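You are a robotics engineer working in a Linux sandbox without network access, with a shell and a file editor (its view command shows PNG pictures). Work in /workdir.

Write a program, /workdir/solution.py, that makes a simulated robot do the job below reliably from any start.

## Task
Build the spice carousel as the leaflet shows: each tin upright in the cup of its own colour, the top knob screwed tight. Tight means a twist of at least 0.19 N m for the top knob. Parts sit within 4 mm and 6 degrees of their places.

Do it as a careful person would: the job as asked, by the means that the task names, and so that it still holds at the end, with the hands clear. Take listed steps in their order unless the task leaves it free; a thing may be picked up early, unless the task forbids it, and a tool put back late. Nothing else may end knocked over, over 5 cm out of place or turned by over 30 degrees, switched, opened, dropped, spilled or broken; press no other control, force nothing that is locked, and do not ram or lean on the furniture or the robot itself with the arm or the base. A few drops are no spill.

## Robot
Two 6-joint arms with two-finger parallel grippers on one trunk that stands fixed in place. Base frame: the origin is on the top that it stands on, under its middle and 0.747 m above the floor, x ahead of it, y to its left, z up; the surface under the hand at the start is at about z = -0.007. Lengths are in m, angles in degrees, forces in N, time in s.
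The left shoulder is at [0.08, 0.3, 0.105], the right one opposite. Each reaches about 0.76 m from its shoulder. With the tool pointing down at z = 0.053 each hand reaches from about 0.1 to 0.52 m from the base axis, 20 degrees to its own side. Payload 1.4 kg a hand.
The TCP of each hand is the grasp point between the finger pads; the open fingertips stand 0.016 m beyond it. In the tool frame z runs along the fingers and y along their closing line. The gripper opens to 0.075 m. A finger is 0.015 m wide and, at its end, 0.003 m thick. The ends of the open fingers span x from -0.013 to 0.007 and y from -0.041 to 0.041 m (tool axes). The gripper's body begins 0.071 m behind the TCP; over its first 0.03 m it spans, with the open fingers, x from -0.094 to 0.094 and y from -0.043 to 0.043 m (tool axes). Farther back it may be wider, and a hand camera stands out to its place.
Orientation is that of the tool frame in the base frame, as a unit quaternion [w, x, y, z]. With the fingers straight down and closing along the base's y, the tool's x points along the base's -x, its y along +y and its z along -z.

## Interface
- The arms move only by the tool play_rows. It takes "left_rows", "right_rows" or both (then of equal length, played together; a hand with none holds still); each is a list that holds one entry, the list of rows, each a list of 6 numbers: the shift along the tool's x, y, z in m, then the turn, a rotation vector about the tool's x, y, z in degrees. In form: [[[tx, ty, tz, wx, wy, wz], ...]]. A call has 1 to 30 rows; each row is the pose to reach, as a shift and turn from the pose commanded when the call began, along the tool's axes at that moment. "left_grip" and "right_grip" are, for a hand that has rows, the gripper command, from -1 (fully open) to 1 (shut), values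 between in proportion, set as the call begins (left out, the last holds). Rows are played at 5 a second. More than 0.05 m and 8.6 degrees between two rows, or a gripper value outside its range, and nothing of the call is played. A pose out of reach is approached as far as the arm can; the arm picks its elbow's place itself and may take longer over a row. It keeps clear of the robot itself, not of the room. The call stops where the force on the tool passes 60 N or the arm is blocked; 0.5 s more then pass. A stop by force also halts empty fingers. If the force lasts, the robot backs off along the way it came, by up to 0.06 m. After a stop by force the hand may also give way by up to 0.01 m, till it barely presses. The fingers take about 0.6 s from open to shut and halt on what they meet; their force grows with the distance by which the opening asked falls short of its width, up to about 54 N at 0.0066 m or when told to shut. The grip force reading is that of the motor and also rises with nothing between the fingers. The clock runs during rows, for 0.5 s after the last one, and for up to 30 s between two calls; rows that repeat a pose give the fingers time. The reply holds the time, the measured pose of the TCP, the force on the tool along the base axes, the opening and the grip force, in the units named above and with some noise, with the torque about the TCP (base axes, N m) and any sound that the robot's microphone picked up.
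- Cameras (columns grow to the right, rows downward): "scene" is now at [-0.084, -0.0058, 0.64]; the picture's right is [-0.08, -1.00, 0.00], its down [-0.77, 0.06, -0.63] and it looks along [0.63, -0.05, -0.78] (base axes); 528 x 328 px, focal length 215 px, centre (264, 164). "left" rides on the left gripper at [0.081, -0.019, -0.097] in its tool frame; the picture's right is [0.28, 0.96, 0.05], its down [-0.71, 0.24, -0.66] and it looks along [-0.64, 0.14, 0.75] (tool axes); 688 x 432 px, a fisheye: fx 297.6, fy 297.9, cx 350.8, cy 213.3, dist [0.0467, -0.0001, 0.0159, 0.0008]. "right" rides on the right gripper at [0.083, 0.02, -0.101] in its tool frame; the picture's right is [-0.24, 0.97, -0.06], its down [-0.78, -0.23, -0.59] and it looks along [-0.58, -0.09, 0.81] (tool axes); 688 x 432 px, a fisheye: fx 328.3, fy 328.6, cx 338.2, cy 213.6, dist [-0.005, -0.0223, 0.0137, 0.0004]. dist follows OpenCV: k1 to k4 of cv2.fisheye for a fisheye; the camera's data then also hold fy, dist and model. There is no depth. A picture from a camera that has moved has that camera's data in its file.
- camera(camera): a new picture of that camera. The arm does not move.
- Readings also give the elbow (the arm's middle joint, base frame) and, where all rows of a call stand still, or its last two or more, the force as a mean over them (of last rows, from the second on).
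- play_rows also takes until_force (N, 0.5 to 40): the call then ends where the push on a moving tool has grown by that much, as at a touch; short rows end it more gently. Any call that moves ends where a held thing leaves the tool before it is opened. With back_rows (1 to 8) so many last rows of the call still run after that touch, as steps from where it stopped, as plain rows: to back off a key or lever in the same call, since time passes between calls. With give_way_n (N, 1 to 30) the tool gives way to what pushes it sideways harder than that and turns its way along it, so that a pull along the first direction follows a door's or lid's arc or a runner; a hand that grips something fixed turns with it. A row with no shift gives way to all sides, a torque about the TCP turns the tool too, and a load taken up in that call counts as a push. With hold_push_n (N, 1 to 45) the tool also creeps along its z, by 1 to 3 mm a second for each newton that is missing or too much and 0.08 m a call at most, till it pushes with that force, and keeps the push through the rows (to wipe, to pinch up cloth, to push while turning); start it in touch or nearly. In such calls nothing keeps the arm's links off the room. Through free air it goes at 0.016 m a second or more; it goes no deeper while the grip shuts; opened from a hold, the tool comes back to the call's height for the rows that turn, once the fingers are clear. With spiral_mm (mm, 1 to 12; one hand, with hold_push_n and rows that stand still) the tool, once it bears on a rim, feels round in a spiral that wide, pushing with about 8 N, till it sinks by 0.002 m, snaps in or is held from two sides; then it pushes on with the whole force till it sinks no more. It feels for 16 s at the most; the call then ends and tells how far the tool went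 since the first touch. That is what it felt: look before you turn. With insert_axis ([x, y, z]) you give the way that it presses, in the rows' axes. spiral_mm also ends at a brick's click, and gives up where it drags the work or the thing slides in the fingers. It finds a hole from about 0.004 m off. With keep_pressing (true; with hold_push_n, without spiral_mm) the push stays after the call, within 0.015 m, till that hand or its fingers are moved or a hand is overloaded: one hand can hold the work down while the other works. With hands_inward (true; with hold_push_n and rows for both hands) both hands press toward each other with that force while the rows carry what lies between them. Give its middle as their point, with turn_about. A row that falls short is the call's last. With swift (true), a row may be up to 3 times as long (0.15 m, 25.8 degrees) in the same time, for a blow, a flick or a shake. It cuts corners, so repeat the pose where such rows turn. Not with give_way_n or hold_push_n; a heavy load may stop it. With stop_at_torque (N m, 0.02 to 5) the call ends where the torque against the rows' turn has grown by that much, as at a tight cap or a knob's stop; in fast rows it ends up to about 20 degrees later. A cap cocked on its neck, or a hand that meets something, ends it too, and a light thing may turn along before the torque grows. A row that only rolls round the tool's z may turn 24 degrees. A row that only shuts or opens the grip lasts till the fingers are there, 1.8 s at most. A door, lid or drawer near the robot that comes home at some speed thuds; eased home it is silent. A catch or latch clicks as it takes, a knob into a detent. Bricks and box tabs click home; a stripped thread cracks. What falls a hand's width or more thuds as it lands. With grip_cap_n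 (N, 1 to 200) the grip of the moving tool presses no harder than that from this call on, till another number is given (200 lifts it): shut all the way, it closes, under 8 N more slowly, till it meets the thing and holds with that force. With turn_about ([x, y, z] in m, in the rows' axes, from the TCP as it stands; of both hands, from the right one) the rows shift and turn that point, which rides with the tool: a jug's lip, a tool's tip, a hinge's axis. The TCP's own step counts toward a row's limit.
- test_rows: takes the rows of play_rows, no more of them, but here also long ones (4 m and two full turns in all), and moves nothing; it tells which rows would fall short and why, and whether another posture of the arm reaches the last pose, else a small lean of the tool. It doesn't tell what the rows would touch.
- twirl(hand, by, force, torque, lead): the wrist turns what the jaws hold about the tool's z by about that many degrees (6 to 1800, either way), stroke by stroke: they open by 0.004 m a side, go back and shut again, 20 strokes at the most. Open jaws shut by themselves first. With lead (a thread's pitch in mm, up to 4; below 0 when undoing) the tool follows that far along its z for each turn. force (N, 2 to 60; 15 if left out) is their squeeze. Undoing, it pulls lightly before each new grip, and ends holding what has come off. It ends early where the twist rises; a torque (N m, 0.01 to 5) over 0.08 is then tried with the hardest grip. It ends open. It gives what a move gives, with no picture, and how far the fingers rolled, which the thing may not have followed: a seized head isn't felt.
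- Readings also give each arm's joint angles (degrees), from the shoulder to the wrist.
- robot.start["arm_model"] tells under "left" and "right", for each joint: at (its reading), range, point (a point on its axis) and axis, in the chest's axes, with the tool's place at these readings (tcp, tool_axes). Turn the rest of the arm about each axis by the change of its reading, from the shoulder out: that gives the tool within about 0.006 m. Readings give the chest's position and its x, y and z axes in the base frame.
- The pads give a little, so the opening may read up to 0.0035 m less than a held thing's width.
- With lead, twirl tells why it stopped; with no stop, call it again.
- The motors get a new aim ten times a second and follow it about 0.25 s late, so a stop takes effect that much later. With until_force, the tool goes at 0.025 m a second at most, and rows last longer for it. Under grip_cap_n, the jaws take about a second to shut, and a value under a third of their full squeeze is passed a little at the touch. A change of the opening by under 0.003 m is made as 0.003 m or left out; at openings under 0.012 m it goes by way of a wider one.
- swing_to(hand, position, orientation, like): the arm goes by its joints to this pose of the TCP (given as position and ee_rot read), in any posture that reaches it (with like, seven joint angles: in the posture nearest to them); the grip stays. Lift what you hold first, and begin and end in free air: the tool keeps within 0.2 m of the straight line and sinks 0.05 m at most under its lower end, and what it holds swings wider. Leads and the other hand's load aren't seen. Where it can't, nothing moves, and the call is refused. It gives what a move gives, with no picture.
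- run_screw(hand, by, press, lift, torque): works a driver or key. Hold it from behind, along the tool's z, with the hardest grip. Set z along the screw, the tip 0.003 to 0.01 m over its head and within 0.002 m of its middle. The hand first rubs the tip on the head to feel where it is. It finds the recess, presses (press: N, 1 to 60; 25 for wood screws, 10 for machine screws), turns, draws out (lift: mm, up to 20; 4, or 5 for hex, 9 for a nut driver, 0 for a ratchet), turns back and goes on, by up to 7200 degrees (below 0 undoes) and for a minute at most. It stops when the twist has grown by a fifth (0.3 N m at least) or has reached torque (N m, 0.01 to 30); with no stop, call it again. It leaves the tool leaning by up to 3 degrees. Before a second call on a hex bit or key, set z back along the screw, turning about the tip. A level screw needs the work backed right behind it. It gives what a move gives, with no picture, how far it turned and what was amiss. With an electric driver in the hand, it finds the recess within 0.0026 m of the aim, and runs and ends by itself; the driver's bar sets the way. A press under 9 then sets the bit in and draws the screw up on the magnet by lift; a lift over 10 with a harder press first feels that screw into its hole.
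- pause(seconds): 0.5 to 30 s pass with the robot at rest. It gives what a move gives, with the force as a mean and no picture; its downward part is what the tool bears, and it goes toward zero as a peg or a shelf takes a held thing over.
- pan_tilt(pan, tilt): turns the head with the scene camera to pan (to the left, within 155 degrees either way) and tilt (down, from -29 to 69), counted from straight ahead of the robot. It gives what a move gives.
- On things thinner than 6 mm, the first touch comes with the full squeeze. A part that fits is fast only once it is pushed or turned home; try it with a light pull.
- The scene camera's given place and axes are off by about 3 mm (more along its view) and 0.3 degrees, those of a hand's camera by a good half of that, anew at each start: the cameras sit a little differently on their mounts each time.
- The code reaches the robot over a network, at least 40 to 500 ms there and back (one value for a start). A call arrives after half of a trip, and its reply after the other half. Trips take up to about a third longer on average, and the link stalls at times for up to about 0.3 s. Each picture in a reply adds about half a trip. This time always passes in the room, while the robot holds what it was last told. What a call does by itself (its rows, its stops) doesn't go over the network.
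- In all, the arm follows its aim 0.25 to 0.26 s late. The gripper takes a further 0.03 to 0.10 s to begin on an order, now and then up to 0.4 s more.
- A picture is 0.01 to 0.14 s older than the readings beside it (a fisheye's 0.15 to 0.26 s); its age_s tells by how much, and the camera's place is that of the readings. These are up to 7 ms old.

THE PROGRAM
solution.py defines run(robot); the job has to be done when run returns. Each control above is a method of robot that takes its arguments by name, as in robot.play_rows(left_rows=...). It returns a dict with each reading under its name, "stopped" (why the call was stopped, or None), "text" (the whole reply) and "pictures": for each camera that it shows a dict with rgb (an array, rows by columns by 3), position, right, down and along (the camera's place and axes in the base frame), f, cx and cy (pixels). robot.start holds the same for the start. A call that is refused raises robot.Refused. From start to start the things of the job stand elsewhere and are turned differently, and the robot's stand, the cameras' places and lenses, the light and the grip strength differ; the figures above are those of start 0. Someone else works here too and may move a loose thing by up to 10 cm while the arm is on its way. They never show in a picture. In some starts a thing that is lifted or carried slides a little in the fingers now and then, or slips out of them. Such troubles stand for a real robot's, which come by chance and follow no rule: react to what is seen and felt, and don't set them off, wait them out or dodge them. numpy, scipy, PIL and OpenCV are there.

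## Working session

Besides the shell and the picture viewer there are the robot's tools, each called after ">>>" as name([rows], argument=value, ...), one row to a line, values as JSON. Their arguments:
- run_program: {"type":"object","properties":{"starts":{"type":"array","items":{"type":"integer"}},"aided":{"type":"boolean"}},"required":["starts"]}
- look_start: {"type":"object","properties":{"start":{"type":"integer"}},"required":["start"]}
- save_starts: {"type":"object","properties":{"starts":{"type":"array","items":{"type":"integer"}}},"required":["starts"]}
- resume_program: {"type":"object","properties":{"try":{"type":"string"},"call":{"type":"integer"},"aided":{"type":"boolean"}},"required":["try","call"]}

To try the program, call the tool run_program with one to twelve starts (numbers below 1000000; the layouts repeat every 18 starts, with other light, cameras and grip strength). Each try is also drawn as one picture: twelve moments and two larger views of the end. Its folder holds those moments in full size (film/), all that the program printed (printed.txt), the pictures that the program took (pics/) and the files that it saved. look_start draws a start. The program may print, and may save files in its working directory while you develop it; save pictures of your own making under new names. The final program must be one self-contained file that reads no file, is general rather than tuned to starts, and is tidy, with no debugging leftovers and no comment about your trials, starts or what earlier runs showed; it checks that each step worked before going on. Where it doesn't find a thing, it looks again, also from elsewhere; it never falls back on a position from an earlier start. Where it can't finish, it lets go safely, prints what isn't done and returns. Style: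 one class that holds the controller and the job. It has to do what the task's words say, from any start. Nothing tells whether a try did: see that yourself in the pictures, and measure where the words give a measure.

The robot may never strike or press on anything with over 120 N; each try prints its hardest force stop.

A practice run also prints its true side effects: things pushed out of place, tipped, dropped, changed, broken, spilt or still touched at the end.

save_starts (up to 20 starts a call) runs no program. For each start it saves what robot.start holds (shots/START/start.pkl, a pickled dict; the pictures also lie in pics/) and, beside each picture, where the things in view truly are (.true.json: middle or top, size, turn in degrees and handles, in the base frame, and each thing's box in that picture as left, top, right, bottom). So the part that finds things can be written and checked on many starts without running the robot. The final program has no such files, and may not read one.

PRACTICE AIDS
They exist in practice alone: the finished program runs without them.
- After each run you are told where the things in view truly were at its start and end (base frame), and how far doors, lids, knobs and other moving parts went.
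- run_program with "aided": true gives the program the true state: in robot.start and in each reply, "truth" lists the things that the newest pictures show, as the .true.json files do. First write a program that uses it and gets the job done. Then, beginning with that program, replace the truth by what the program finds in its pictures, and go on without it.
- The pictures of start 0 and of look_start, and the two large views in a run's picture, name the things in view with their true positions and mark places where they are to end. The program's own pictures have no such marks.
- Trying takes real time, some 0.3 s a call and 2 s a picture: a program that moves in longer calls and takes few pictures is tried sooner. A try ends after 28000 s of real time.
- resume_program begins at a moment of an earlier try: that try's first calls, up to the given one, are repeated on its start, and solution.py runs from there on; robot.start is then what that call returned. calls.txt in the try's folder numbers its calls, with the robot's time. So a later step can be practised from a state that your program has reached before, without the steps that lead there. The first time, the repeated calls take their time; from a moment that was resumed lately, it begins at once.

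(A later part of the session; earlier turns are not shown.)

View /workdir/pics/a.png

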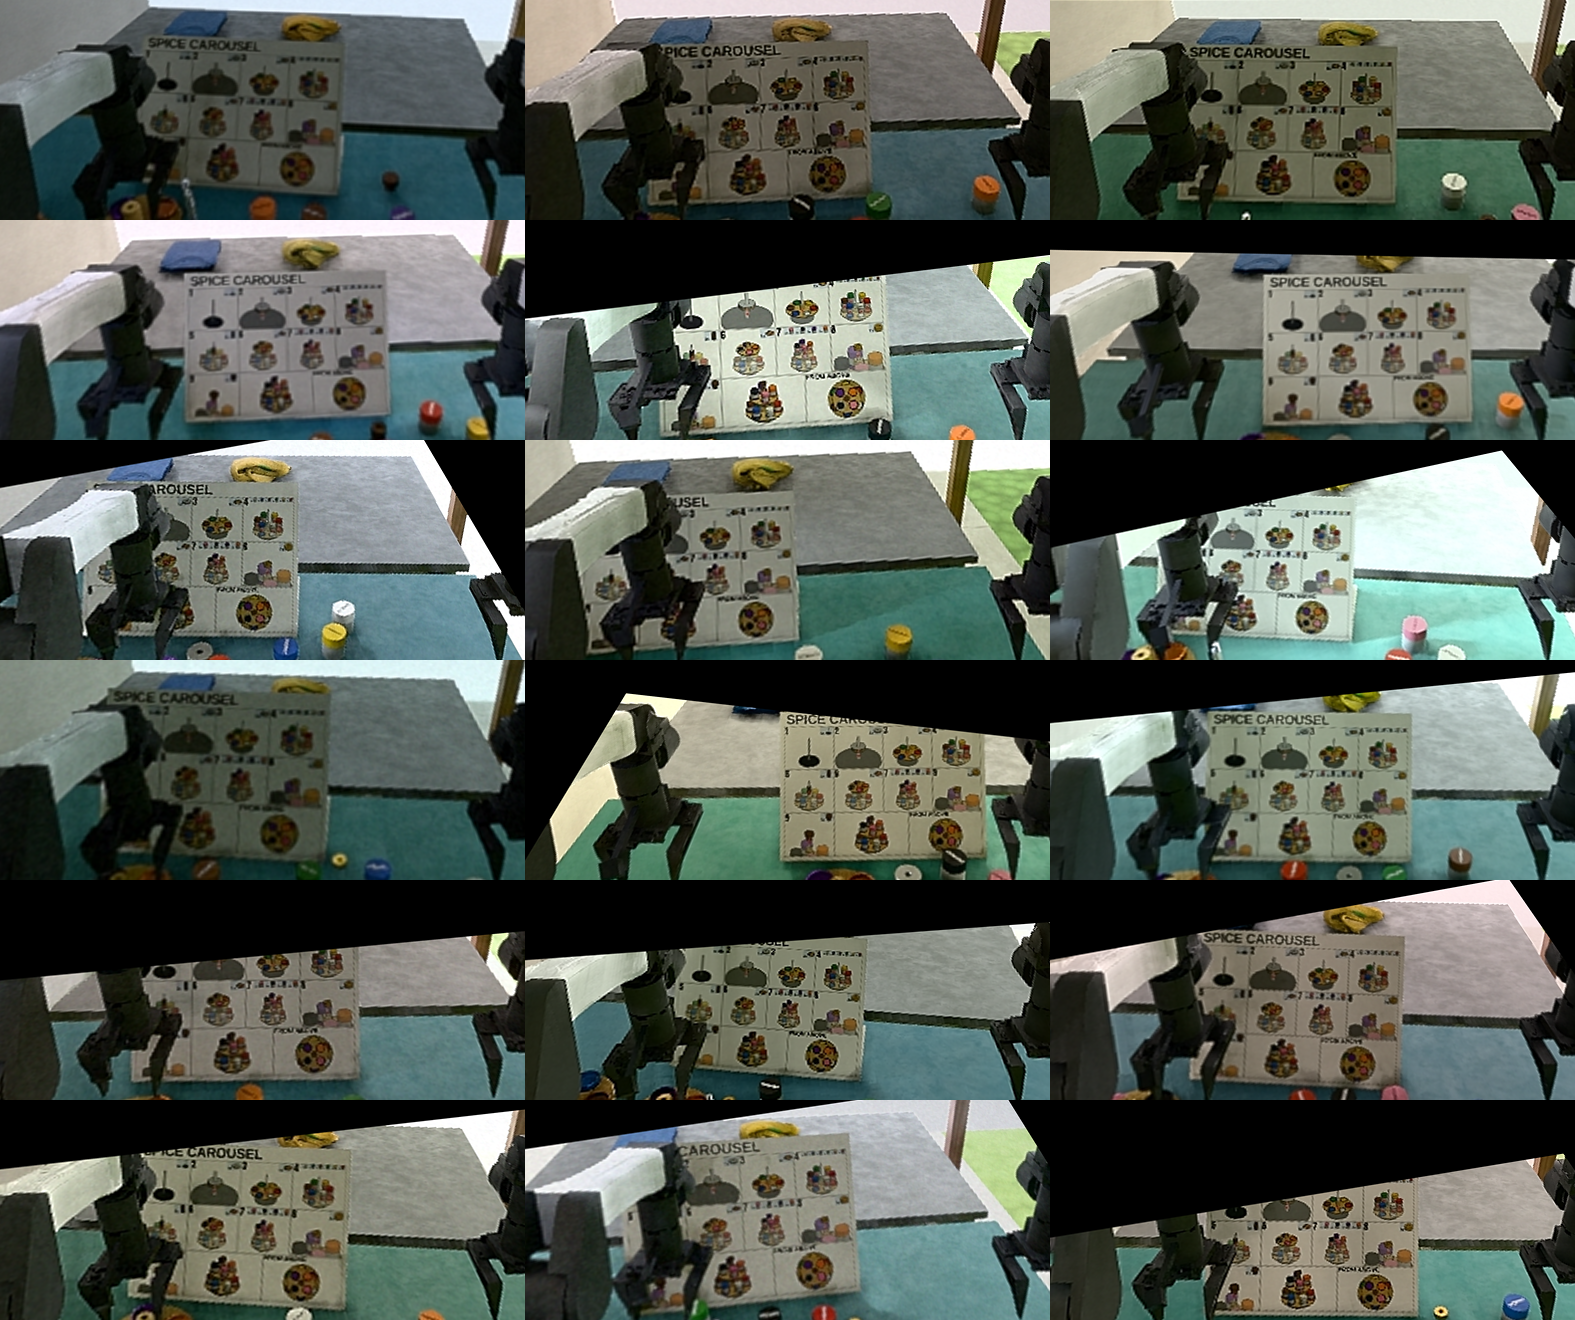

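```bash
cd /workdir; cat > dev/base1.py <<'E'
import numpy as np, pickle, cv2
from scipy.spatial.transform import Rotation as Rot
def qR(q): return Rot.from_quat([q[1],q[2],q[3],q[0]]).as_matrix()
DOWN=np.array([[-1.,0,0],[0,1,0],[0,0,-1]])
FWD=np.array([[0,0,1.],[0,1,0],[-1,0,0]])
def Rz(a): c,s=np.cos(np.radians(a)),np.sin(np.radians(a)); return np.array([[c,-s,0],[s,c,0],[0,0,1]])
def Ry(a): c,s=np.cos(np.radians(a)),np.sin(np.radians(a)); return np.array([[c,0,s],[0,1,0],[-s,0,c]])
def Rx(a): c,s=np.cos(np.radians(a)),np.sin(np.radians(a)); return np.array([[1,0,0],[0,c,-s],[0,s,c]])
def ori(yaw=0,pitch=0,roll=0): return Rz(yaw)@Ry(-pitch)@DOWN@Rz(roll)
SIDE={'left':1,'right':-1}
def joints(r,h):
    q=r[h+'_joint angles'];s=SIDE[h]
    return np.array([-s*q[0],q[1],q[3]-90,q[4],s*(q[5]-90),-s*q[6]])
def lim(h):
    return np.array([[-173,148] if h=='left' else [-148,173],[-88,118],[-88,85],[-88,88],[-88,88],[-118,118]],float)
def chain(h,a):
    p=np.array([.06,.3*SIDE[h],.105]);R=Rz(a[0]);P=[p];A=[R[:,2]]
    p=p+R@[.02,0,0];P.append(p);A.append(R[:,1]);R=R@Ry(a[1])
    p=p+R@[0,0,.264];P.append(p);A.append(R[:,1]);R=R@Ry(a[2])
    p=p+R@[.245,0,.06];P.append(p);A.append(R[:,1]);R=R@Ry(a[3])
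    p=p+R@[.074,0,0];P.append(p);A.append(R[:,2]);R=R@Rz(a[4])
    P.append(p);A.append(R[:,0]);R=R@Rx(a[5])@FWD
    return p+R@[.044,0,.1663],R,np.array(P),np.array(A)
def fk(h,a): return chain(h,a)[:2]
def ik(h,p,R):
    w=np.asarray(p)-R@[.044,0,.1663]-[.06,.3*SIDE[h],.105]
    a1=np.degrees(np.arctan2(w[1],w[0]))
    M=Rz(-a1)@R@FWD.T
    ph=np.arctan2(-M[2,0],M[0,0]);a5=np.arcsin(np.clip(M[1,0],-1,1));a6=np.arctan2(-M[1,2],M[1,1])
    r=np.hypot(w[0],w[1])-.02-.074*np.cos(ph);z=w[2]+.074*np.sin(ph)
    d=np.hypot(r,z);L=np.hypot(.245,.06)
    if d>=.264+L or d<.03: return None
    a2=np.arctan2(r,z)-np.arccos((.264**2+d*d-L*L)/(2*.264*d))
    e=np.arctan2(z-.264*np.cos(a2),r-.264*np.sin(a2))
    a3=np.arctan2(.06,.245)-e-a2
    return np.r_[a1,np.degrees([a2,a3,ph-a2-a3,a5,a6])]
def margin(h,p,R):
    a=ik(h,p,R)
    if a is None: return -99
    L=lim(h);return min((a-L[:,0]).min(),(L[:,1]-a).min())
class B:
    def __init__(s,robot):
        s.r=robot; s.last=robot.start; s.log=[]
        s.cmd={h:s.pose(h) for h in('left','right')}
    def pose(s,h): return np.array(s.last[h+'_position']),qR(s.last[h+'_ee_rot'])
    def call(s,name,**k):
        r=getattr(s.r,name)(**k)
        if 'left_position' in r: s.last=r
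        s.log.append((name,k,r,dict(s.cmd),s.last))
        return r
    def rows(s,h,poses,**k):
        if 'grip' in k: k[h+'_grip']=k.pop('grip')
        for i in range(0,len(poses),30):
            p0,R0=s.cmd[h]
            rows=[[float(x) for x in np.r_[R0.T@(p-p0),Rot.from_matrix(R0.T@R).as_rotvec(degrees=True)]] for p,R in poses[i:i+30]]
            s.cmd[h]=poses[i:i+30][-1]
            r=s.call('play_rows',**{h+'_rows':[rows]},**k)
        s.report(h,r); return r
    def report(s,h,r):
        p,R=s.cmd[h];pm,Rm=s.pose(h)
        std=set(s.r.start)|{'truth'}
        print(h,p.round(4),'err',((pm-p)*1000).round(1),Rot.from_matrix(Rm@R.T).as_rotvec(degrees=True).round(1),r['stopped'],'F',r[h+'_ft_force'],'T',r[h+'_torque'],'w',r[h+'_gripper_width'],r[h+'_gripper_force'],'t',r['time'],{k:v for k,v in r.items() if k not in std and 'joints allow' not in k})
    def move(s,h,p,R=None,v=.04,w=8,hold=0,**k):
        p0,R0=s.cmd[h]; p=np.array(p,float); R=R0 if R is None else R
        rv=Rot.from_matrix(R0.T@R).as_rotvec(degrees=True)
        n=int(max(1,np.ceil(np.linalg.norm(p-p0)/v),np.ceil(np.linalg.norm(rv)/w)))
        ts=[min(i+1,n)/n for i in range(n+hold)]
        poses=[(p0+(p-p0)*t,R0@Rot.from_rotvec(rv*t,degrees=True).as_matrix()) for t in ts]
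        m=min(margin(h,*x) for x in poses)
        if m<0: print('UNREACH',m,p); return
        return s.rows(h,poses,**k)
    def jmove(s,h,p,R,hold=0,**k):
        a0=ik(h,*s.cmd[h]);a1=ik(h,p,R)
        if margin(h,p,R)<0: print('UNREACH',p,a1); return
        for n in range(1,200):
            poses=[fk(h,a0+(a1-a0)*i/n) for i in range(n+1)]
            if all(np.linalg.norm(a[0]-b[0])<.045 and Rot.from_matrix(a[1].T@b[1]).magnitude()<np.radians(8) for a,b in zip(poses,poses[1:])): break
        return s.rows(h,poses[1:]+poses[-1:]*hold,**k)
    def cam(s,c): return s.call('camera',camera=c)
    def save(s): pickle.dump((s.r.start,s.log),open('log.pkl','wb'))
E
cat > dev/reach.py <<'E'
from base1 import *
d=pickle.load(open('/workdir/shots/0/start.pkl','rb'))
for h in SIDE:
    a=joints(d,h);p,R=fk(h,a);print(p,d[h+'_position'],ik(h,p,R)-a, np.abs(R-qR(d[h+'_ee_rot'])).max())
for z in (.02,.21,.27):
  for r in (.19,.25,.33,.45,.55):
    print('z',z,'r',r,'  pitch ranges per rel. yaw')
    out=''
    for yaw in (0,30,60,90,110,130,150,180):
        ok=[p for p in range(-90,91,2) if margin('left',[.06+r,.3,z],ori(yaw,p))>2]
        seg=[];
        for p in ok:
            if seg and seg[-1][1]==p-2: seg[-1][1]=p
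            else: seg.append([p,p])
        out+=f' {yaw}:{seg}'
    print(out)
E
cd dev; python3 reach.py
```

```text
[0.39197905 0.29671783 0.11761763] [0.392, 0.2966, 0.1174] [ 2.88657986e-15  1.06581410e-14 -1.42108547e-14  1.42108547e-14
  1.11022302e-16  2.99760217e-15] 0.0007596669213925686
[ 0.39624282 -0.2964746   0.12081971] [0.3965, -0.297, 0.1214] [-1.72084569e-15 -1.42108547e-14  2.13162821e-14 -1.42108547e-14
 -1.11022302e-16 -1.66533454e-15] 0.0017077975009190255
z 0.02 r 0.19   pitch ranges per rel. yaw
 0:[[-46, 52]] 30:[[-50, 64]] 60:[[-62, 62]] 90:[[-82, 38]] 110:[[-90, 20]] 130:[[-90, -4]] 150:[[-86, -74], [-48, -32]] 180:[]
z 0.02 r 0.25   pitch ranges per rel. yaw
 0:[[-34, 58]] 30:[[-38, 66]] 60:[[-52, 74]] 90:[[-76, 44]] 110:[[-86, 20]] 130:[[-86, -10]] 150:[] 180:[]
z 0.02 r 0.33   pitch ranges per rel. yaw
 0:[[-22, 74]] 30:[[-24, 82]] 60:[[-38, 86]] 90:[[-68, 50]] 110:[[-84, 22]] 130:[[-70, -20]] 150:[] 180:[]
z 0.02 r 0.45   pitch ranges per rel. yaw
 0:[[-2, 84]] 30:[[-4, 88]] 60:[[-10, 90]] 90:[[-52, 52]] 110:[[-86, 24]] 130:[] 150:[] 180:[]
z 0.02 r 0.55   pitch ranges per rel. yaw
 0:[[20, 90]] 30:[[22, 90]] 60:[[30, 90]] 90:[] 110:[[-84, -22]] 130:[] 150:[] 180:[]
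z 0.21 r 0.19   pitch ranges per rel. yaw
 0:[[14, 84]] 30:[[16, 86]] 60:[] 90:[] 110:[] 130:[] 150:[[-86, -32]] 180:[]
z 0.21 r 0.25   pitch ranges per rel. yaw
 0:[[12, 90]] 30:[[12, 90]] 60:[[24, 62]] 90:[] 110:[] 130:[[-86, -18]] 150:[] 180:[]
z 0.21 r 0.33   pitch ranges per rel. yaw
 0:[[14, 90]] 30:[[14, 90]] 60:[[24, 86]] 90:[] 110:[[-64, -32]] 130:[[-70, -20]] 150:[] 180:[]
z 0.21 r 0.45   pitch ranges per rel. yaw
 0:[[24, 90]] 30:[[26, 90]] 60:[[42, 90]] 90:[] 110:[[-84, -48]] 130:[] 150:[] 180:[]
z 0.21 r 0.55   pitch ranges per rel. yaw
 0:[[42, 90]] 30:[[46, 90]] 60:[[68, 90]] 90:[] 110:[[-84, -78]] 130:[] 150:[] 180:[]
z 0.27 r 0.19   pitch ranges per rel. yaw
 0:[[30, 90]] 30:[[36, 86]] 60:[] 90:[] 110:[] 130:[] 150:[] 180:[]
z 0.27 r 0.25   pitch ranges per rel. yaw
 0:[[26, 90]] 30:[[30, 90]] 60:[] 90:[] 110:[] 130:[[-80, -62]] 150:[] 180:[]
z 0.27 r 0.33   pitch ranges per rel. yaw
 0:[[26, 90]] 30:[[28, 90]] 60:[[56, 86]] 90:[] 110:[] 130:[[-70, -32]] 150:[] 180:[]
z 0.27 r 0.45   pitch ranges per rel. yaw
 0:[[34, 90]] 30:[[38, 90]] 60:[[60, 90]] 90:[] 110:[] 130:[] 150:[] 180:[]
z 0.27 r 0.55   pitch ranges per rel. yaw
 0:[[50, 90]] 30:[[56, 90]] 60:[[76, 90]] 90:[] 110:[] 130:[] 150:[] 180:[]
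```

>>> save_starts(starts=[18,19,20,21,22,23,24,25,26,27,28,29,30,31,32,33,34,35])

```text
shots/18: start.pkl, pics/000_scene.true.json, pics/000_right.true.json, pics/000_left.true.json
shots/19: start.pkl, pics/000_scene.true.json, pics/000_right.true.json, pics/000_left.true.json
shots/20: start.pkl, pics/000_scene.true.json, pics/000_right.true.json, pics/000_left.true.json
shots/21: start.pkl, pics/000_scene.true.json, pics/000_right.true.json, pics/000_left.true.json
shots/22: start.pkl, pics/000_scene.true.json, pics/000_right.true.json, pics/000_left.true.json
shots/23: start.pkl, pics/000_scene.true.json, pics/000_right.true.json, pics/000_left.true.json
shots/24: start.pkl, pics/000_scene.true.json, pics/000_right.true.json, pics/000_left.true.json
shots/25: start.pkl, pics/000_scene.true.json, pics/000_right.true.json, pics/000_left.true.json
shots/26: start.pkl, pics/000_scene.true.json, pics/000_right.true.json, pics/000_left.true.json
shots/27: start.pkl, pics/000_scene.true.json, pics/000_right.true.json, pics/000_left.true.json
shots/28: start.pkl, pics/000_scene.true.json, pics/000_right.true.json, pics/000_left.true.json
shots/29: start.pkl, pics/000_scene.true.json, pics/000_right.true.json, pics/000_left.true.json
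shots/30: start.pkl, pics/000_scene.true.json, pics/000_right.true.json, pics/000_left.true.json
shots/31: start.pkl, pics/000_scene.true.json, pics/000_right.true.json, pics/000_left.true.json
shots/32: start.pkl, pics/000_scene.true.json, pics/000_right.true.json, pics/000_left.true.json
shots/33: start.pkl, pics/000_scene.true.json, pics/000_right.true.json, pics/000_left.true.json
shots/34: start.pkl, pics/000_scene.true.json, pics/000_right.true.json, pics/000_left.true.json
shots/35: start.pkl, pics/000_scene.true.json, pics/000_right.true.json, pics/000_left.true.json
```

```bash
cd /workdir; cat > dev/truths.py <<'E'
import json,glob
def things(s):
    th={}
    for f in glob.glob(f'/workdir/shots/{s}/pics/*.true.json'):
        for t in json.load(open(f))['things']: th[t['name']]=t
    return th
E
cd dev; python3 -c "
from truths import *
for s in (0,1):
  a,b=things(s),things(s+18)
  for n in list(a)[:6]:
    if n in b: print(n,a[n]['centre'],b[n]['centre'],a[n]['size'],b[n]['size'],a[n]['yaw'],b[n]['yaw'])
import pickle,cv2,numpy as np
ims=[pickle.load(open(f'../shots/{s}/start.pkl','rb'))['pictures']['scene']['rgb'][:,:,::-1] for s in range(9,21)]
cv2.imwrite('../pics/a.png',np.vstack([np.hstack(ims[i:i+3]) for i in range(0,12,3)]))
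"
```

```text
carousel base [0.385, 0.194, 0.095] [0.385, 0.194, 0.095] [0.149, 0.149, 0.203] [0.149, 0.149, 0.203] -108.0 -108.0
ball race [0.099, 0.143, -0.001] [0.099, 0.143, -0.001] [0.048, 0.045, 0.012] [0.048, 0.045, 0.012] -8.0 -8.0
paprika tin [0.22, -0.112, 0.021] [0.22, -0.112, 0.021] [0.044, 0.044, 0.055] [0.044, 0.044, 0.055] 116.0 116.0
turmeric tin [0.138, 0.063, 0.021] [0.138, 0.063, 0.021] [0.044, 0.044, 0.055] [0.044, 0.044, 0.055] 134.0 134.0
oregano tin [0.288, -0.291, 0.021] [0.288, -0.291, 0.021] [0.044, 0.044, 0.055] [0.044, 0.044, 0.055] -60.0 -60.0
cinnamon tin [0.465, 0.016, 0.021] [0.465, 0.016, 0.021] [0.044, 0.044, 0.055] [0.044, 0.044, 0.055] 67.0 67.0
carousel base [0.284, 0.168, 0.097] [0.284, 0.168, 0.097] [0.157, 0.157, 0.214] [0.157, 0.157, 0.214] -93.0 -93.0
ball race [0.469, 0.22, -0.003] [0.469, 0.22, -0.003] [0.05, 0.048, 0.013] [0.05, 0.048, 0.013] -26.0 -26.0
paprika tin [0.433, -0.02, 0.019] [0.433, -0.02, 0.019] [0.046, 0.046, 0.058] [0.046, 0.046, 0.058] -55.0 -55.0
turmeric tin [0.255, -0.047, 0.019] [0.255, -0.047, 0.019] [0.046, 0.046, 0.058] [0.046, 0.046, 0.058] -97.0 -97.0
oregano tin [0.493, -0.056, 0.019] [0.493, -0.056, 0.019] [0.046, 0.046, 0.058] [0.046, 0.046, 0.058] -48.0 -48.0
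cinnamon tin [0.393, -0.103, 0.019] [0.393, -0.103, 0.019] [0.046, 0.046, 0.058] [0.046, 0.046, 0.058] -137.0 -137.0
```

View /workdir/pics/a.png

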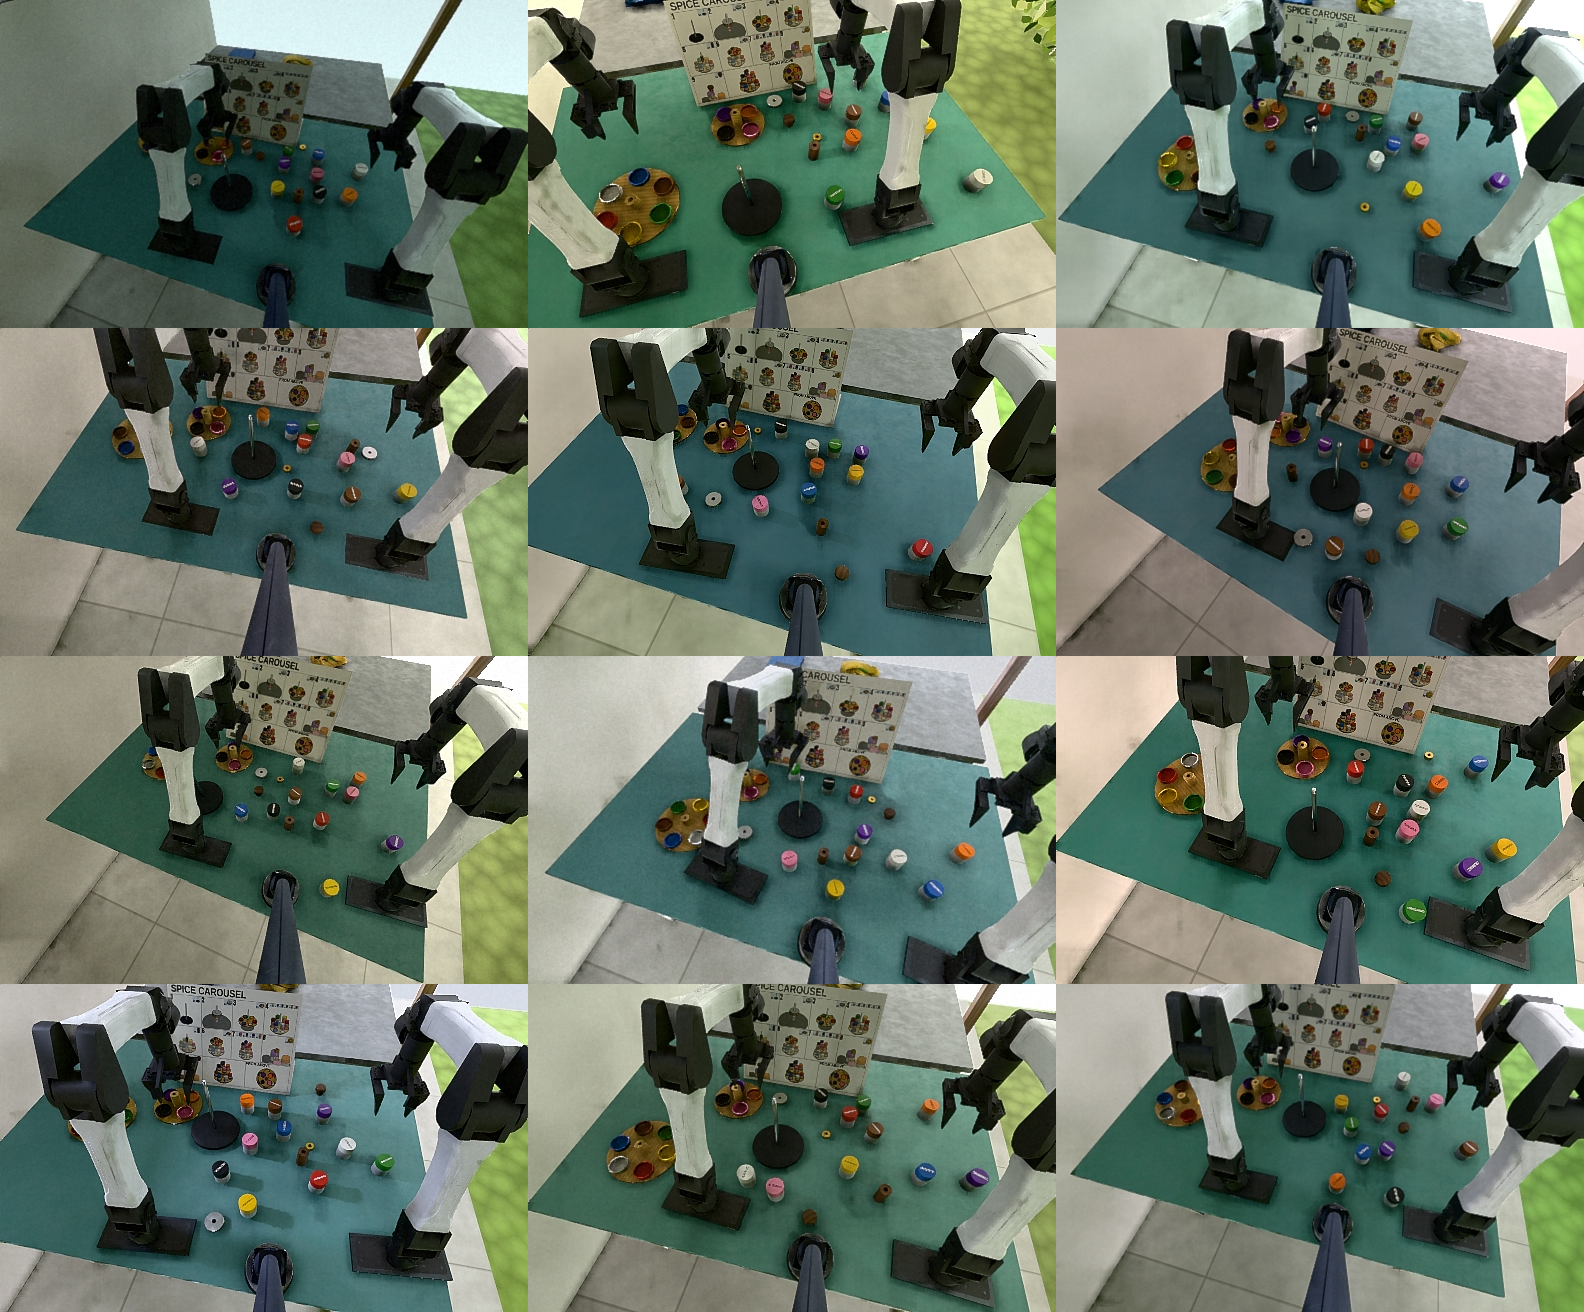

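```bash
cd /workdir; cat dev/base1.py > solution.py; cat >> solution.py <<'E'
def run(robot):
    b=B(robot)
    b.move('right',[.42,-.3,.15],ori(0,15)); b.jmove('right',[.42,-.3,.3],ori(0,40))
    b.move('left',[.42,.33,.15],ori(0,15)); b.jmove('left',[.42,.4,.3],ori(10,40))
    b.jmove('left',[.42,.4,.42],ori(10,75))
    b.call('pan_tilt',pan=10,tilt=40)
    b.jmove('left',[.16,-.05,.45],ori(-90,90,0)); b.cam('scene')
    b.jmove('left',[.16,-.05,.47],ori(-90,90,45)); b.cam('scene')
    b.jmove('left',[.12,-.05,.47],ori(-90,90,-45)); b.cam('scene')
    b.jmove('left',[.42,.4,.42],ori(10,75))
    b.call('pan_tilt',pan=10,tilt=60)
    rng=np.random.default_rng(0)
    for h in ('left','right'):
        n=0
        while n<16:
            az=rng.uniform(-70,50) if h=='left' else rng.uniform(-10,50)
            r=rng.uniform(.2,.5 if h=='left' else .4); z=rng.uniform(.25,.3) if h=='left' else rng.uniform(.12,.25)
            p=np.array([.06+r*np.cos(np.radians(az)),.3*SIDE[h]+r*np.sin(np.radians(az)),z])
            R=ori(az+rng.uniform(-50,50),rng.uniform(0,40),rng.uniform(-70,70))
            if margin(h,p,R)<3: continue
            a0=ik(h,*b.cmd[h]);a1=ik(h,p,R)
            if min(fk(h,a0+(a1-a0)*t)[0][2] for t in np.linspace(0,1,10))<(.245 if h=='left' else .11): continue
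            al=R@[-.6,0,.8]; hit=p-al*p[2]/al[2]
            if al[2]>-.3 or not(.1<hit[0]<.65 and -.4<hit[1]<.5): continue
            b.jmove(h,p,R,hold=1); b.cam(h); n+=1
        if h=='left': b.jmove('left',[.1,.6,.3],ori(80,40))
    b.save()
E
```

```text
(no output)
```

>>> run_program(starts=[19,37], aided=true)

```text
start 19: the program ran to its end; ended at 116 s after 79 calls; force stops 0; side effects: none; picture: runs/005_start19/film.png
truly, at the start (base frame, m): carousel base middle [0.284, 0.168, 0.097], turned -93.0 degrees; ball race middle [0.469, 0.22, -0.003], turned -26.0 degrees; paprika tin middle [0.433, -0.02, 0.019], turned -55.0 degrees; turmeric tin middle [0.255, -0.047, 0.019], turned -97.0 degrees; oregano tin middle [0.493, -0.056, 0.019], turned -48.0 degrees; cinnamon tin middle [0.393, -0.103, 0.019], turned -137.0 degrees; poppy tin middle [0.29, -0.247, 0.019], turned -95.0 degrees; garlic tin middle [0.152, 0.215, 0.019], turned -1.0 degrees; large turntable middle [0.161, 0.553, 0.009], turned -177.0 degrees; cumin tin middle [0.534, -0.263, 0.019], turned 16.0 degrees; sumac tin middle [0.31, -0.38, 0.019], turned -111.0 degrees; pepper tin middle [0.488, 0.082, 0.019], turned -127.0 degrees; ginger tin middle [0.136, 0.128, 0.019], turned 92.0 degrees; small turntable middle [0.431, 0.358, 0.02], turned -107.0 degrees; spacer column middle [0.203, -0.146, 0.02], turned 117.0 degrees; brass collar middle [0.364, 0.036, -0.003], turned -143.0 degrees
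truly, at the end (base frame, m): carousel base middle [0.284, 0.168, 0.097], turned -93.0 degrees; ball race middle [0.469, 0.22, -0.003], turned -26.0 degrees; paprika tin middle [0.433, -0.02, 0.019], turned -55.0 degrees; turmeric tin middle [0.255, -0.047, 0.019], turned -97.0 degrees; oregano tin middle [0.493, -0.056, 0.019], turned -48.0 degrees; cinnamon tin middle [0.393, -0.103, 0.019], turned -137.0 degrees; poppy tin middle [0.29, -0.247, 0.019], turned -95.0 degrees; garlic tin middle [0.152, 0.215, 0.019], turned -1.0 degrees; large turntable middle [0.161, 0.553, 0.009], turned -177.0 degrees; cumin tin middle [0.534, -0.263, 0.019], turned 16.0 degrees; sumac tin middle [0.31, -0.38, 0.019], turned -111.0 degrees; pepper tin middle [0.488, 0.082, 0.019], turned -127.0 degrees; ginger tin middle [0.136, 0.128, 0.019], turned 92.0 degrees; small turntable middle [0.431, 0.358, 0.02], turned -107.0 degrees; spacer column middle [0.203, -0.146, 0.02], turned 117.0 degrees; brass collar middle [0.364, 0.036, -0.003], turned -143.0 degrees
0.0749 0.1 t 60.7 {}
left [0.3166 0.1376 0.2818] err [-0.9  0.4  0.4] [-0.3 -0.   0.4] None F [-1.4, 1.3, -3.6] T [-0.01, 0.01, 0.01] w 0.0749 0.0 t 62.2 {}
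left [0.1 0.6 0.3] err [-0.9  0.3 -1.5] [ 0.1  0.2 -0.5] None F [0.4, -0.5, 0.9] T [0.01, -0.01, 0.04] w 0.0749 0.1 t 67.4 {}
right [ 0.3011 -0.0254  0.2126] err [-1.4  1.1  1.5] [ 0.5 -0.  -0.2] None F [0.7, 0.2, 0.8] T [0.0, 0.02, -0.02] w 0.0749 0.0 t 69.9 {}
right [ 0.2788 -0.2347  0.1713] err [1.2 0.8 0.4] [-0.5 -0.4  0.6] None F [0.8, 0.2, 0.9] T [-0.01, 0.01, 0.0] w 0.0749 0.1 t 73.1 {}
right [ 0.326  -0.3437  0.1586] err [-1.1  0.5 -0.3] [ 0.5 -0.1 -0.6] None F [0.6, 0.3, -0.6] T [0.03, 0.02, -0.04] w 0.0749 0.0 t 76.0 {}
right [ 0.2789 -0.0996  0.2221] err [ 0.6 -2.7 -0.3] [ 0.  -0.4 -0.3] None F [-0.2, -0.4, -1.6] T [0.01, -0.01, 0.04] w 0.0749 0.0 t 78.6 {}
right [ 0.34   -0.0294  0.1657] err [ 0.6 -1.7  2.4] [ 0.1 -0.3 -0.7] None F [0.3, 0.6, 0.0] T [-0.02, -0.01, 0.0] w 0.0749 0.1 t 83.6 {}
right [ 0.2924 -0.3202  0.1314] err [0.4 2.1 0.1] [-0.1  0.2  0.4] None F [1.7, 0.0, 1.3] T [-0.05, -0.02, 0.0] w 0.0749 0.0 t 88.2 {}
right [ 0.2432 -0.1485  0.1874] err [ 0.4 -1.5 -1. ] [-0.1 -0.  -0.4] None F [0.1, -1.1, -1.2] T [-0.02, -0.03, 0.02] w 0.0749 0.0 t 90.8 {}
right [ 0.266  -0.2722  0.1853] err [-1.1  1.4  0.2] [-0.3 -0.1  0.1] None F [1.1, 0.0, 0.9] T [0.03, 0.0, -0.06] w 0.0749 0.1 t 93.0 {}
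right [ 0.2969 -0.0695  0.1815] err [-0.2 -0.2  0.8] [ 0.3 -0.1 -0.4] None F [1.3, 0.6, 1.3] T [0.01, 0.03, -0.01] w 0.0749 0.0 t 95.7 {}
right [ 0.2126 -0.1182  0.2093] err [-0.8  1.4  0.9] [-0.1  0.   0.6] None F [-0.5, 0.5, 0.7] T [-0.01, 0.0, -0.01] w 0.0749 0.0 t 99.7 {}
right [ 0.3748 -0.1533  0.1695] err [-3.1  0.9 -0.6] [0.1 0.3 0. ] None F [-0.9, -0.1, -0.4] T [0.01, 0.0, 0.01] w 0.0749 0.0 t 102.8 {}
right [ 0.3073 -0.1463  0.1263] err [-0.4  0.1 -0.2] [-0.6  0.1  0.6] None F [-0.8, 0.2, -0.5] T [-0.01, 0.0, 0.01] w 0.0749 0.0 t 106.4 {}
right [ 0.3061 -0.0122  0.1305] err [-1.3 -0.5 -0.2] [ 0.2  0.2 -0.1] None F [-0.9, -2.0, -2.0] T [0.0, -0.01, 0.06] w 0.0749 0.0 t 108.3 {}
right [ 0.3233 -0.0737  0.1238] err [-0.1  0.5  0.4] [-0.1 -0.4 -0.3] None F [-0.8, -0.3, -0.9] T [0.0, -0.02, -0.02] w 0.0749 0.1 t 111.9 {}
right [ 0.3842 -0.2669  0.1428] err [ 1.5 -0.6  0.5] [-0.4  0.2 -0.1] None F [3.0, 0.2, 1.0] T [-0.03, 0.05, -0.04] w 0.0749 0.0 t 114.1 {}
right [ 0.2718 -0.2908  0.1365] err [ 1.7 -0.2  2. ] [-0.   0.1 -0. ] None F [0.4, -0.5, 0.4] T [0.01, 0.02, 0.0] w 0.0749 0.0 t 115.8 {}

start 37: the program ran to its end; ended at 108 s after 79 calls; force stops 0; side effects: none; picture: runs/005_start37/film.png
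truly, at the start (base frame, m): carousel base middle [0.284, 0.168, 0.097], turned -93.0 degrees; ball race middle [0.469, 0.22, -0.003], turned -26.0 degrees; paprika tin middle [0.433, -0.02, 0.019], turned -55.0 degrees; turmeric tin middle [0.255, -0.047, 0.019], turned -97.0 degrees; oregano tin middle [0.493, -0.056, 0.019], turned -48.0 degrees; cinnamon tin middle [0.393, -0.103, 0.019], turned -137.0 degrees; poppy tin middle [0.29, -0.247, 0.019], turned -95.0 degrees; garlic tin middle [0.152, 0.215, 0.019], turned -1.0 degrees; large turntable middle [0.161, 0.553, 0.009], turned -177.0 degrees; cumin tin middle [0.534, -0.263, 0.019], turned 16.0 degrees; sumac tin middle [0.31, -0.38, 0.019], turned -111.0 degrees; pepper tin middle [0.488, 0.082, 0.019], turned -127.0 degrees; ginger tin middle [0.136, 0.128, 0.019], turned 92.0 degrees; small turntable middle [0.431, 0.358, 0.02], turned -107.0 degrees; spacer column middle [0.203, -0.146, 0.02], turned 117.0 degrees; brass collar middle [0.364, 0.036, -0.003], turned -143.0 degrees
truly, at the end (base frame, m): carousel base middle [0.284, 0.168, 0.097], turned -93.0 degrees; ball race middle [0.469, 0.22, -0.003], turned -26.0 degrees; paprika tin middle [0.433, -0.02, 0.019], turned -55.0 degrees; turmeric tin middle [0.255, -0.047, 0.019], turned -97.0 degrees; oregano tin middle [0.493, -0.056, 0.019], turned -48.0 degrees; cinnamon tin middle [0.393, -0.103, 0.019], turned -137.0 degrees; poppy tin middle [0.29, -0.247, 0.019], turned -95.0 degrees; garlic tin middle [0.152, 0.215, 0.019], turned -1.0 degrees; large turntable middle [0.161, 0.553, 0.009], turned -177.0 degrees; cumin tin middle [0.534, -0.263, 0.019], turned 16.0 degrees; sumac tin middle [0.31, -0.38, 0.019], turned -111.0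 degrees; pepper tin middle [0.488, 0.082, 0.019], turned -127.0 degrees; ginger tin middle [0.136, 0.128, 0.019], turned 92.0 degrees; small turntable middle [0.431, 0.358, 0.02], turned -107.0 degrees; spacer column middle [0.203, -0.146, 0.02], turned 117.0 degrees; brass collar middle [0.364, 0.036, -0.003], turned -143.0 degrees
.06, 0.0] w 0.075 0.1 t 56.4 {}
left [0.3166 0.1376 0.2818] err [-0.1 -3.3 -0.6] [-0.8  0.2  0.1] None F [-0.5, 0.4, -2.0] T [0.03, 0.01, 0.0] w 0.075 0.0 t 57.8 {}
left [0.1 0.6 0.3] err [-0.5 -0.9  0.7] [-0.2  0.6 -0.2] None F [-0.1, 2.2, 2.0] T [-0.03, 0.02, 0.0] w 0.075 0.0 t 63.0 {}
right [ 0.3011 -0.0254  0.2126] err [-2.  -0.1  1. ] [ 0.4  0.3 -0.2] None F [1.4, -0.1, 1.1] T [0.03, 0.01, 0.06] w 0.075 0.1 t 65.4 {}
right [ 0.2788 -0.2347  0.1713] err [ 2.  -0.3 -1.4] [-0.5 -0.3  0.2] None F [0.3, 0.5, 0.9] T [-0.03, -0.02, -0.01] w 0.075 0.0 t 68.3 {}
right [ 0.326  -0.3437  0.1586] err [-0.6  0.6  0.8] [ 0.4 -0.5 -0.3] None F [-0.8, 0.5, -1.4] T [-0.02, 0.01, -0.02] w 0.075 0.2 t 71.2 {}
right [ 0.2789 -0.0996  0.2221] err [ 3.6  1.6 -0.6] [-0.  -0.3 -0.1] None F [-1.1, -1.3, -0.8] T [-0.01, -0.02, 0.01] w 0.075 0.1 t 73.7 {}
right [ 0.34   -0.0294  0.1657] err [ 1.3 -0.7  2.9] [-0.1 -0.2 -0.4] None F [-0.4, 0.7, 1.8] T [0.0, -0.01, -0.01] w 0.075 0.0 t 78.4 {}
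right [ 0.2924 -0.3202  0.1314] err [0.4 2.1 1.8] [-0.1  0.4  0.9] None F [-0.3, 0.0, 0.5] T [-0.06, 0.02, 0.03] w 0.075 0.0 t 82.9 {}
right [ 0.2432 -0.1485  0.1874] err [-0.4 -1.2 -0.8] [ 0.1 -0.2 -0.5] None F [0.8, 0.4, -0.4] T [0.03, -0.01, 0.01] w 0.075 0.1 t 85.3 {}
right [ 0.266  -0.2722  0.1853] err [-3.1 -2.1  2.7] [-0.5  0.1 -0.1] None F [0.2, 0.6, -0.6] T [0.0, -0.01, -0.03] w 0.075 0.1 t 87.3 {}
right [ 0.2969 -0.0695  0.1815] err [-2.1  0.8  1.3] [ 0.4  0.2 -0.5] None F [-0.5, -1.7, -0.6] T [0.01, 0.01, -0.05] w 0.075 0.1 t 89.6 {}
right [ 0.2126 -0.1182  0.2093] err [-1.   1.   1.7] [-0.2  0.3  0.5] None F [0.2, -0.3, 0.5] T [-0.01, -0.04, -0.04] w 0.075 0.1 t 93.4 {}
right [ 0.3748 -0.1533  0.1695] err [-2.5  2.3 -0.4] [0.2 0.5 0.1] None F [-2.2, -0.5, -1.4] T [0.02, 0.01, 0.02] w 0.075 0.1 t 96.3 {}
right [ 0.3073 -0.1463  0.1263] err [ 0.3  0.3 -0.2] [-0.5  0.4  0.2] None F [-0.3, -0.4, 0.8] T [0.01, 0.02, 0.0] w 0.075 0.1 t 99.7 {}
right [ 0.3061 -0.0122  0.1305] err [ 1.1 -2.  -0.9] [0.1 0.1 0.1] None F [-1.1, -0.7, -1.2] T [0.07, 0.0, 0.03] w 0.075 0.0 t 101.4 {}
right [ 0.3233 -0.0737  0.1238] err [-2.3 -0.9 -0.1] [-0.1 -0.1 -0.2] None F [-1.2, -0.7, -1.1] T [-0.01, -0.01, 0.02] w 0.075 0.0 t 104.8 {}
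right [ 0.3842 -0.2669  0.1428] err [ 3.5 -0.7 -0.2] [-0.1  0.2 -0.2] None F [2.2, 0.4, 0.4] T [0.02, 0.04, -0.03] w 0.075 0.0 t 106.7 {}
right [ 0.2718 -0.2908  0.1365] err [ 1.3 -2.3  0.9] [0.1 0.3 0.1] None F [0.4, -0.6, 0.4] T [-0.01, 0.02, 0.03] w 0.075 0.0 t 108.2 {}
```

```bash
cd /workdir; cat > dev/show.py <<'E'
import pickle,cv2,numpy as np,sys
def load(run): return pickle.load(open(f'/workdir/runs/{run}/log.pkl','rb'))
def pics(run):
    st,log=load(run)
    return [(k['camera'],r['pictures'][k['camera']],r.get('truth'),last) for n,k,r,cmd,last in log if n=='camera']
def sheet(ims,cols,out='a'):
    h=max(i.shape[0] for i in ims);w=max(i.shape[1] for i in ims)
    ims=[cv2.copyMakeBorder(np.ascontiguousarray(i),0,h-i.shape[0],0,w-i.shape[1],cv2.BORDER_CONSTANT) for i in ims]
    while len(ims)%cols: ims.append(ims[0]*0)
    cv2.imwrite(f'/workdir/pics/{out}.png',np.vstack([np.hstack(ims[i:i+cols]) for i in range(0,len(ims),cols)])[:,:,::-1])
def gam(im,g=.6): return (255*(im/255.)**g).astype('u1')
E
cd dev; python3 -c "
from show import *
P=pics('005_start19')
sheet([cv2.resize(gam(p[1]['rgb']),None,fx=1.5,fy=1.5,interpolation=cv2.INTER_CUBIC) for p in P[:3]],2)
sheet([P[i][1]['rgb'][::-1,::-1] for i in (4,6,8,23,28,30)],2,'b')
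print(P[4][2][:3])
"
```

```text
[{'name': 'carousel base', 'centre': [0.284, 0.168, 0.097], 'size': [0.157, 0.157, 0.214], 'yaw': -93.0, 'tilt': 0, 'foot_top_z': [-0.01, 0.204]}, {'name': 'ball race', 'centre': [0.469, 0.22, -0.003], 'size': [0.05, 0.048, 0.013], 'yaw': -26.0, 'tilt': 0, 'foot_top_z': [-0.01, 0.003]}, {'name': 'paprika tin', 'centre': [0.433, -0.02, 0.019], 'size': [0.046, 0.046, 0.058], 'yaw': -55.0, 'tilt': 0, 'foot_top_z': [-0.01, 0.048]}]
```

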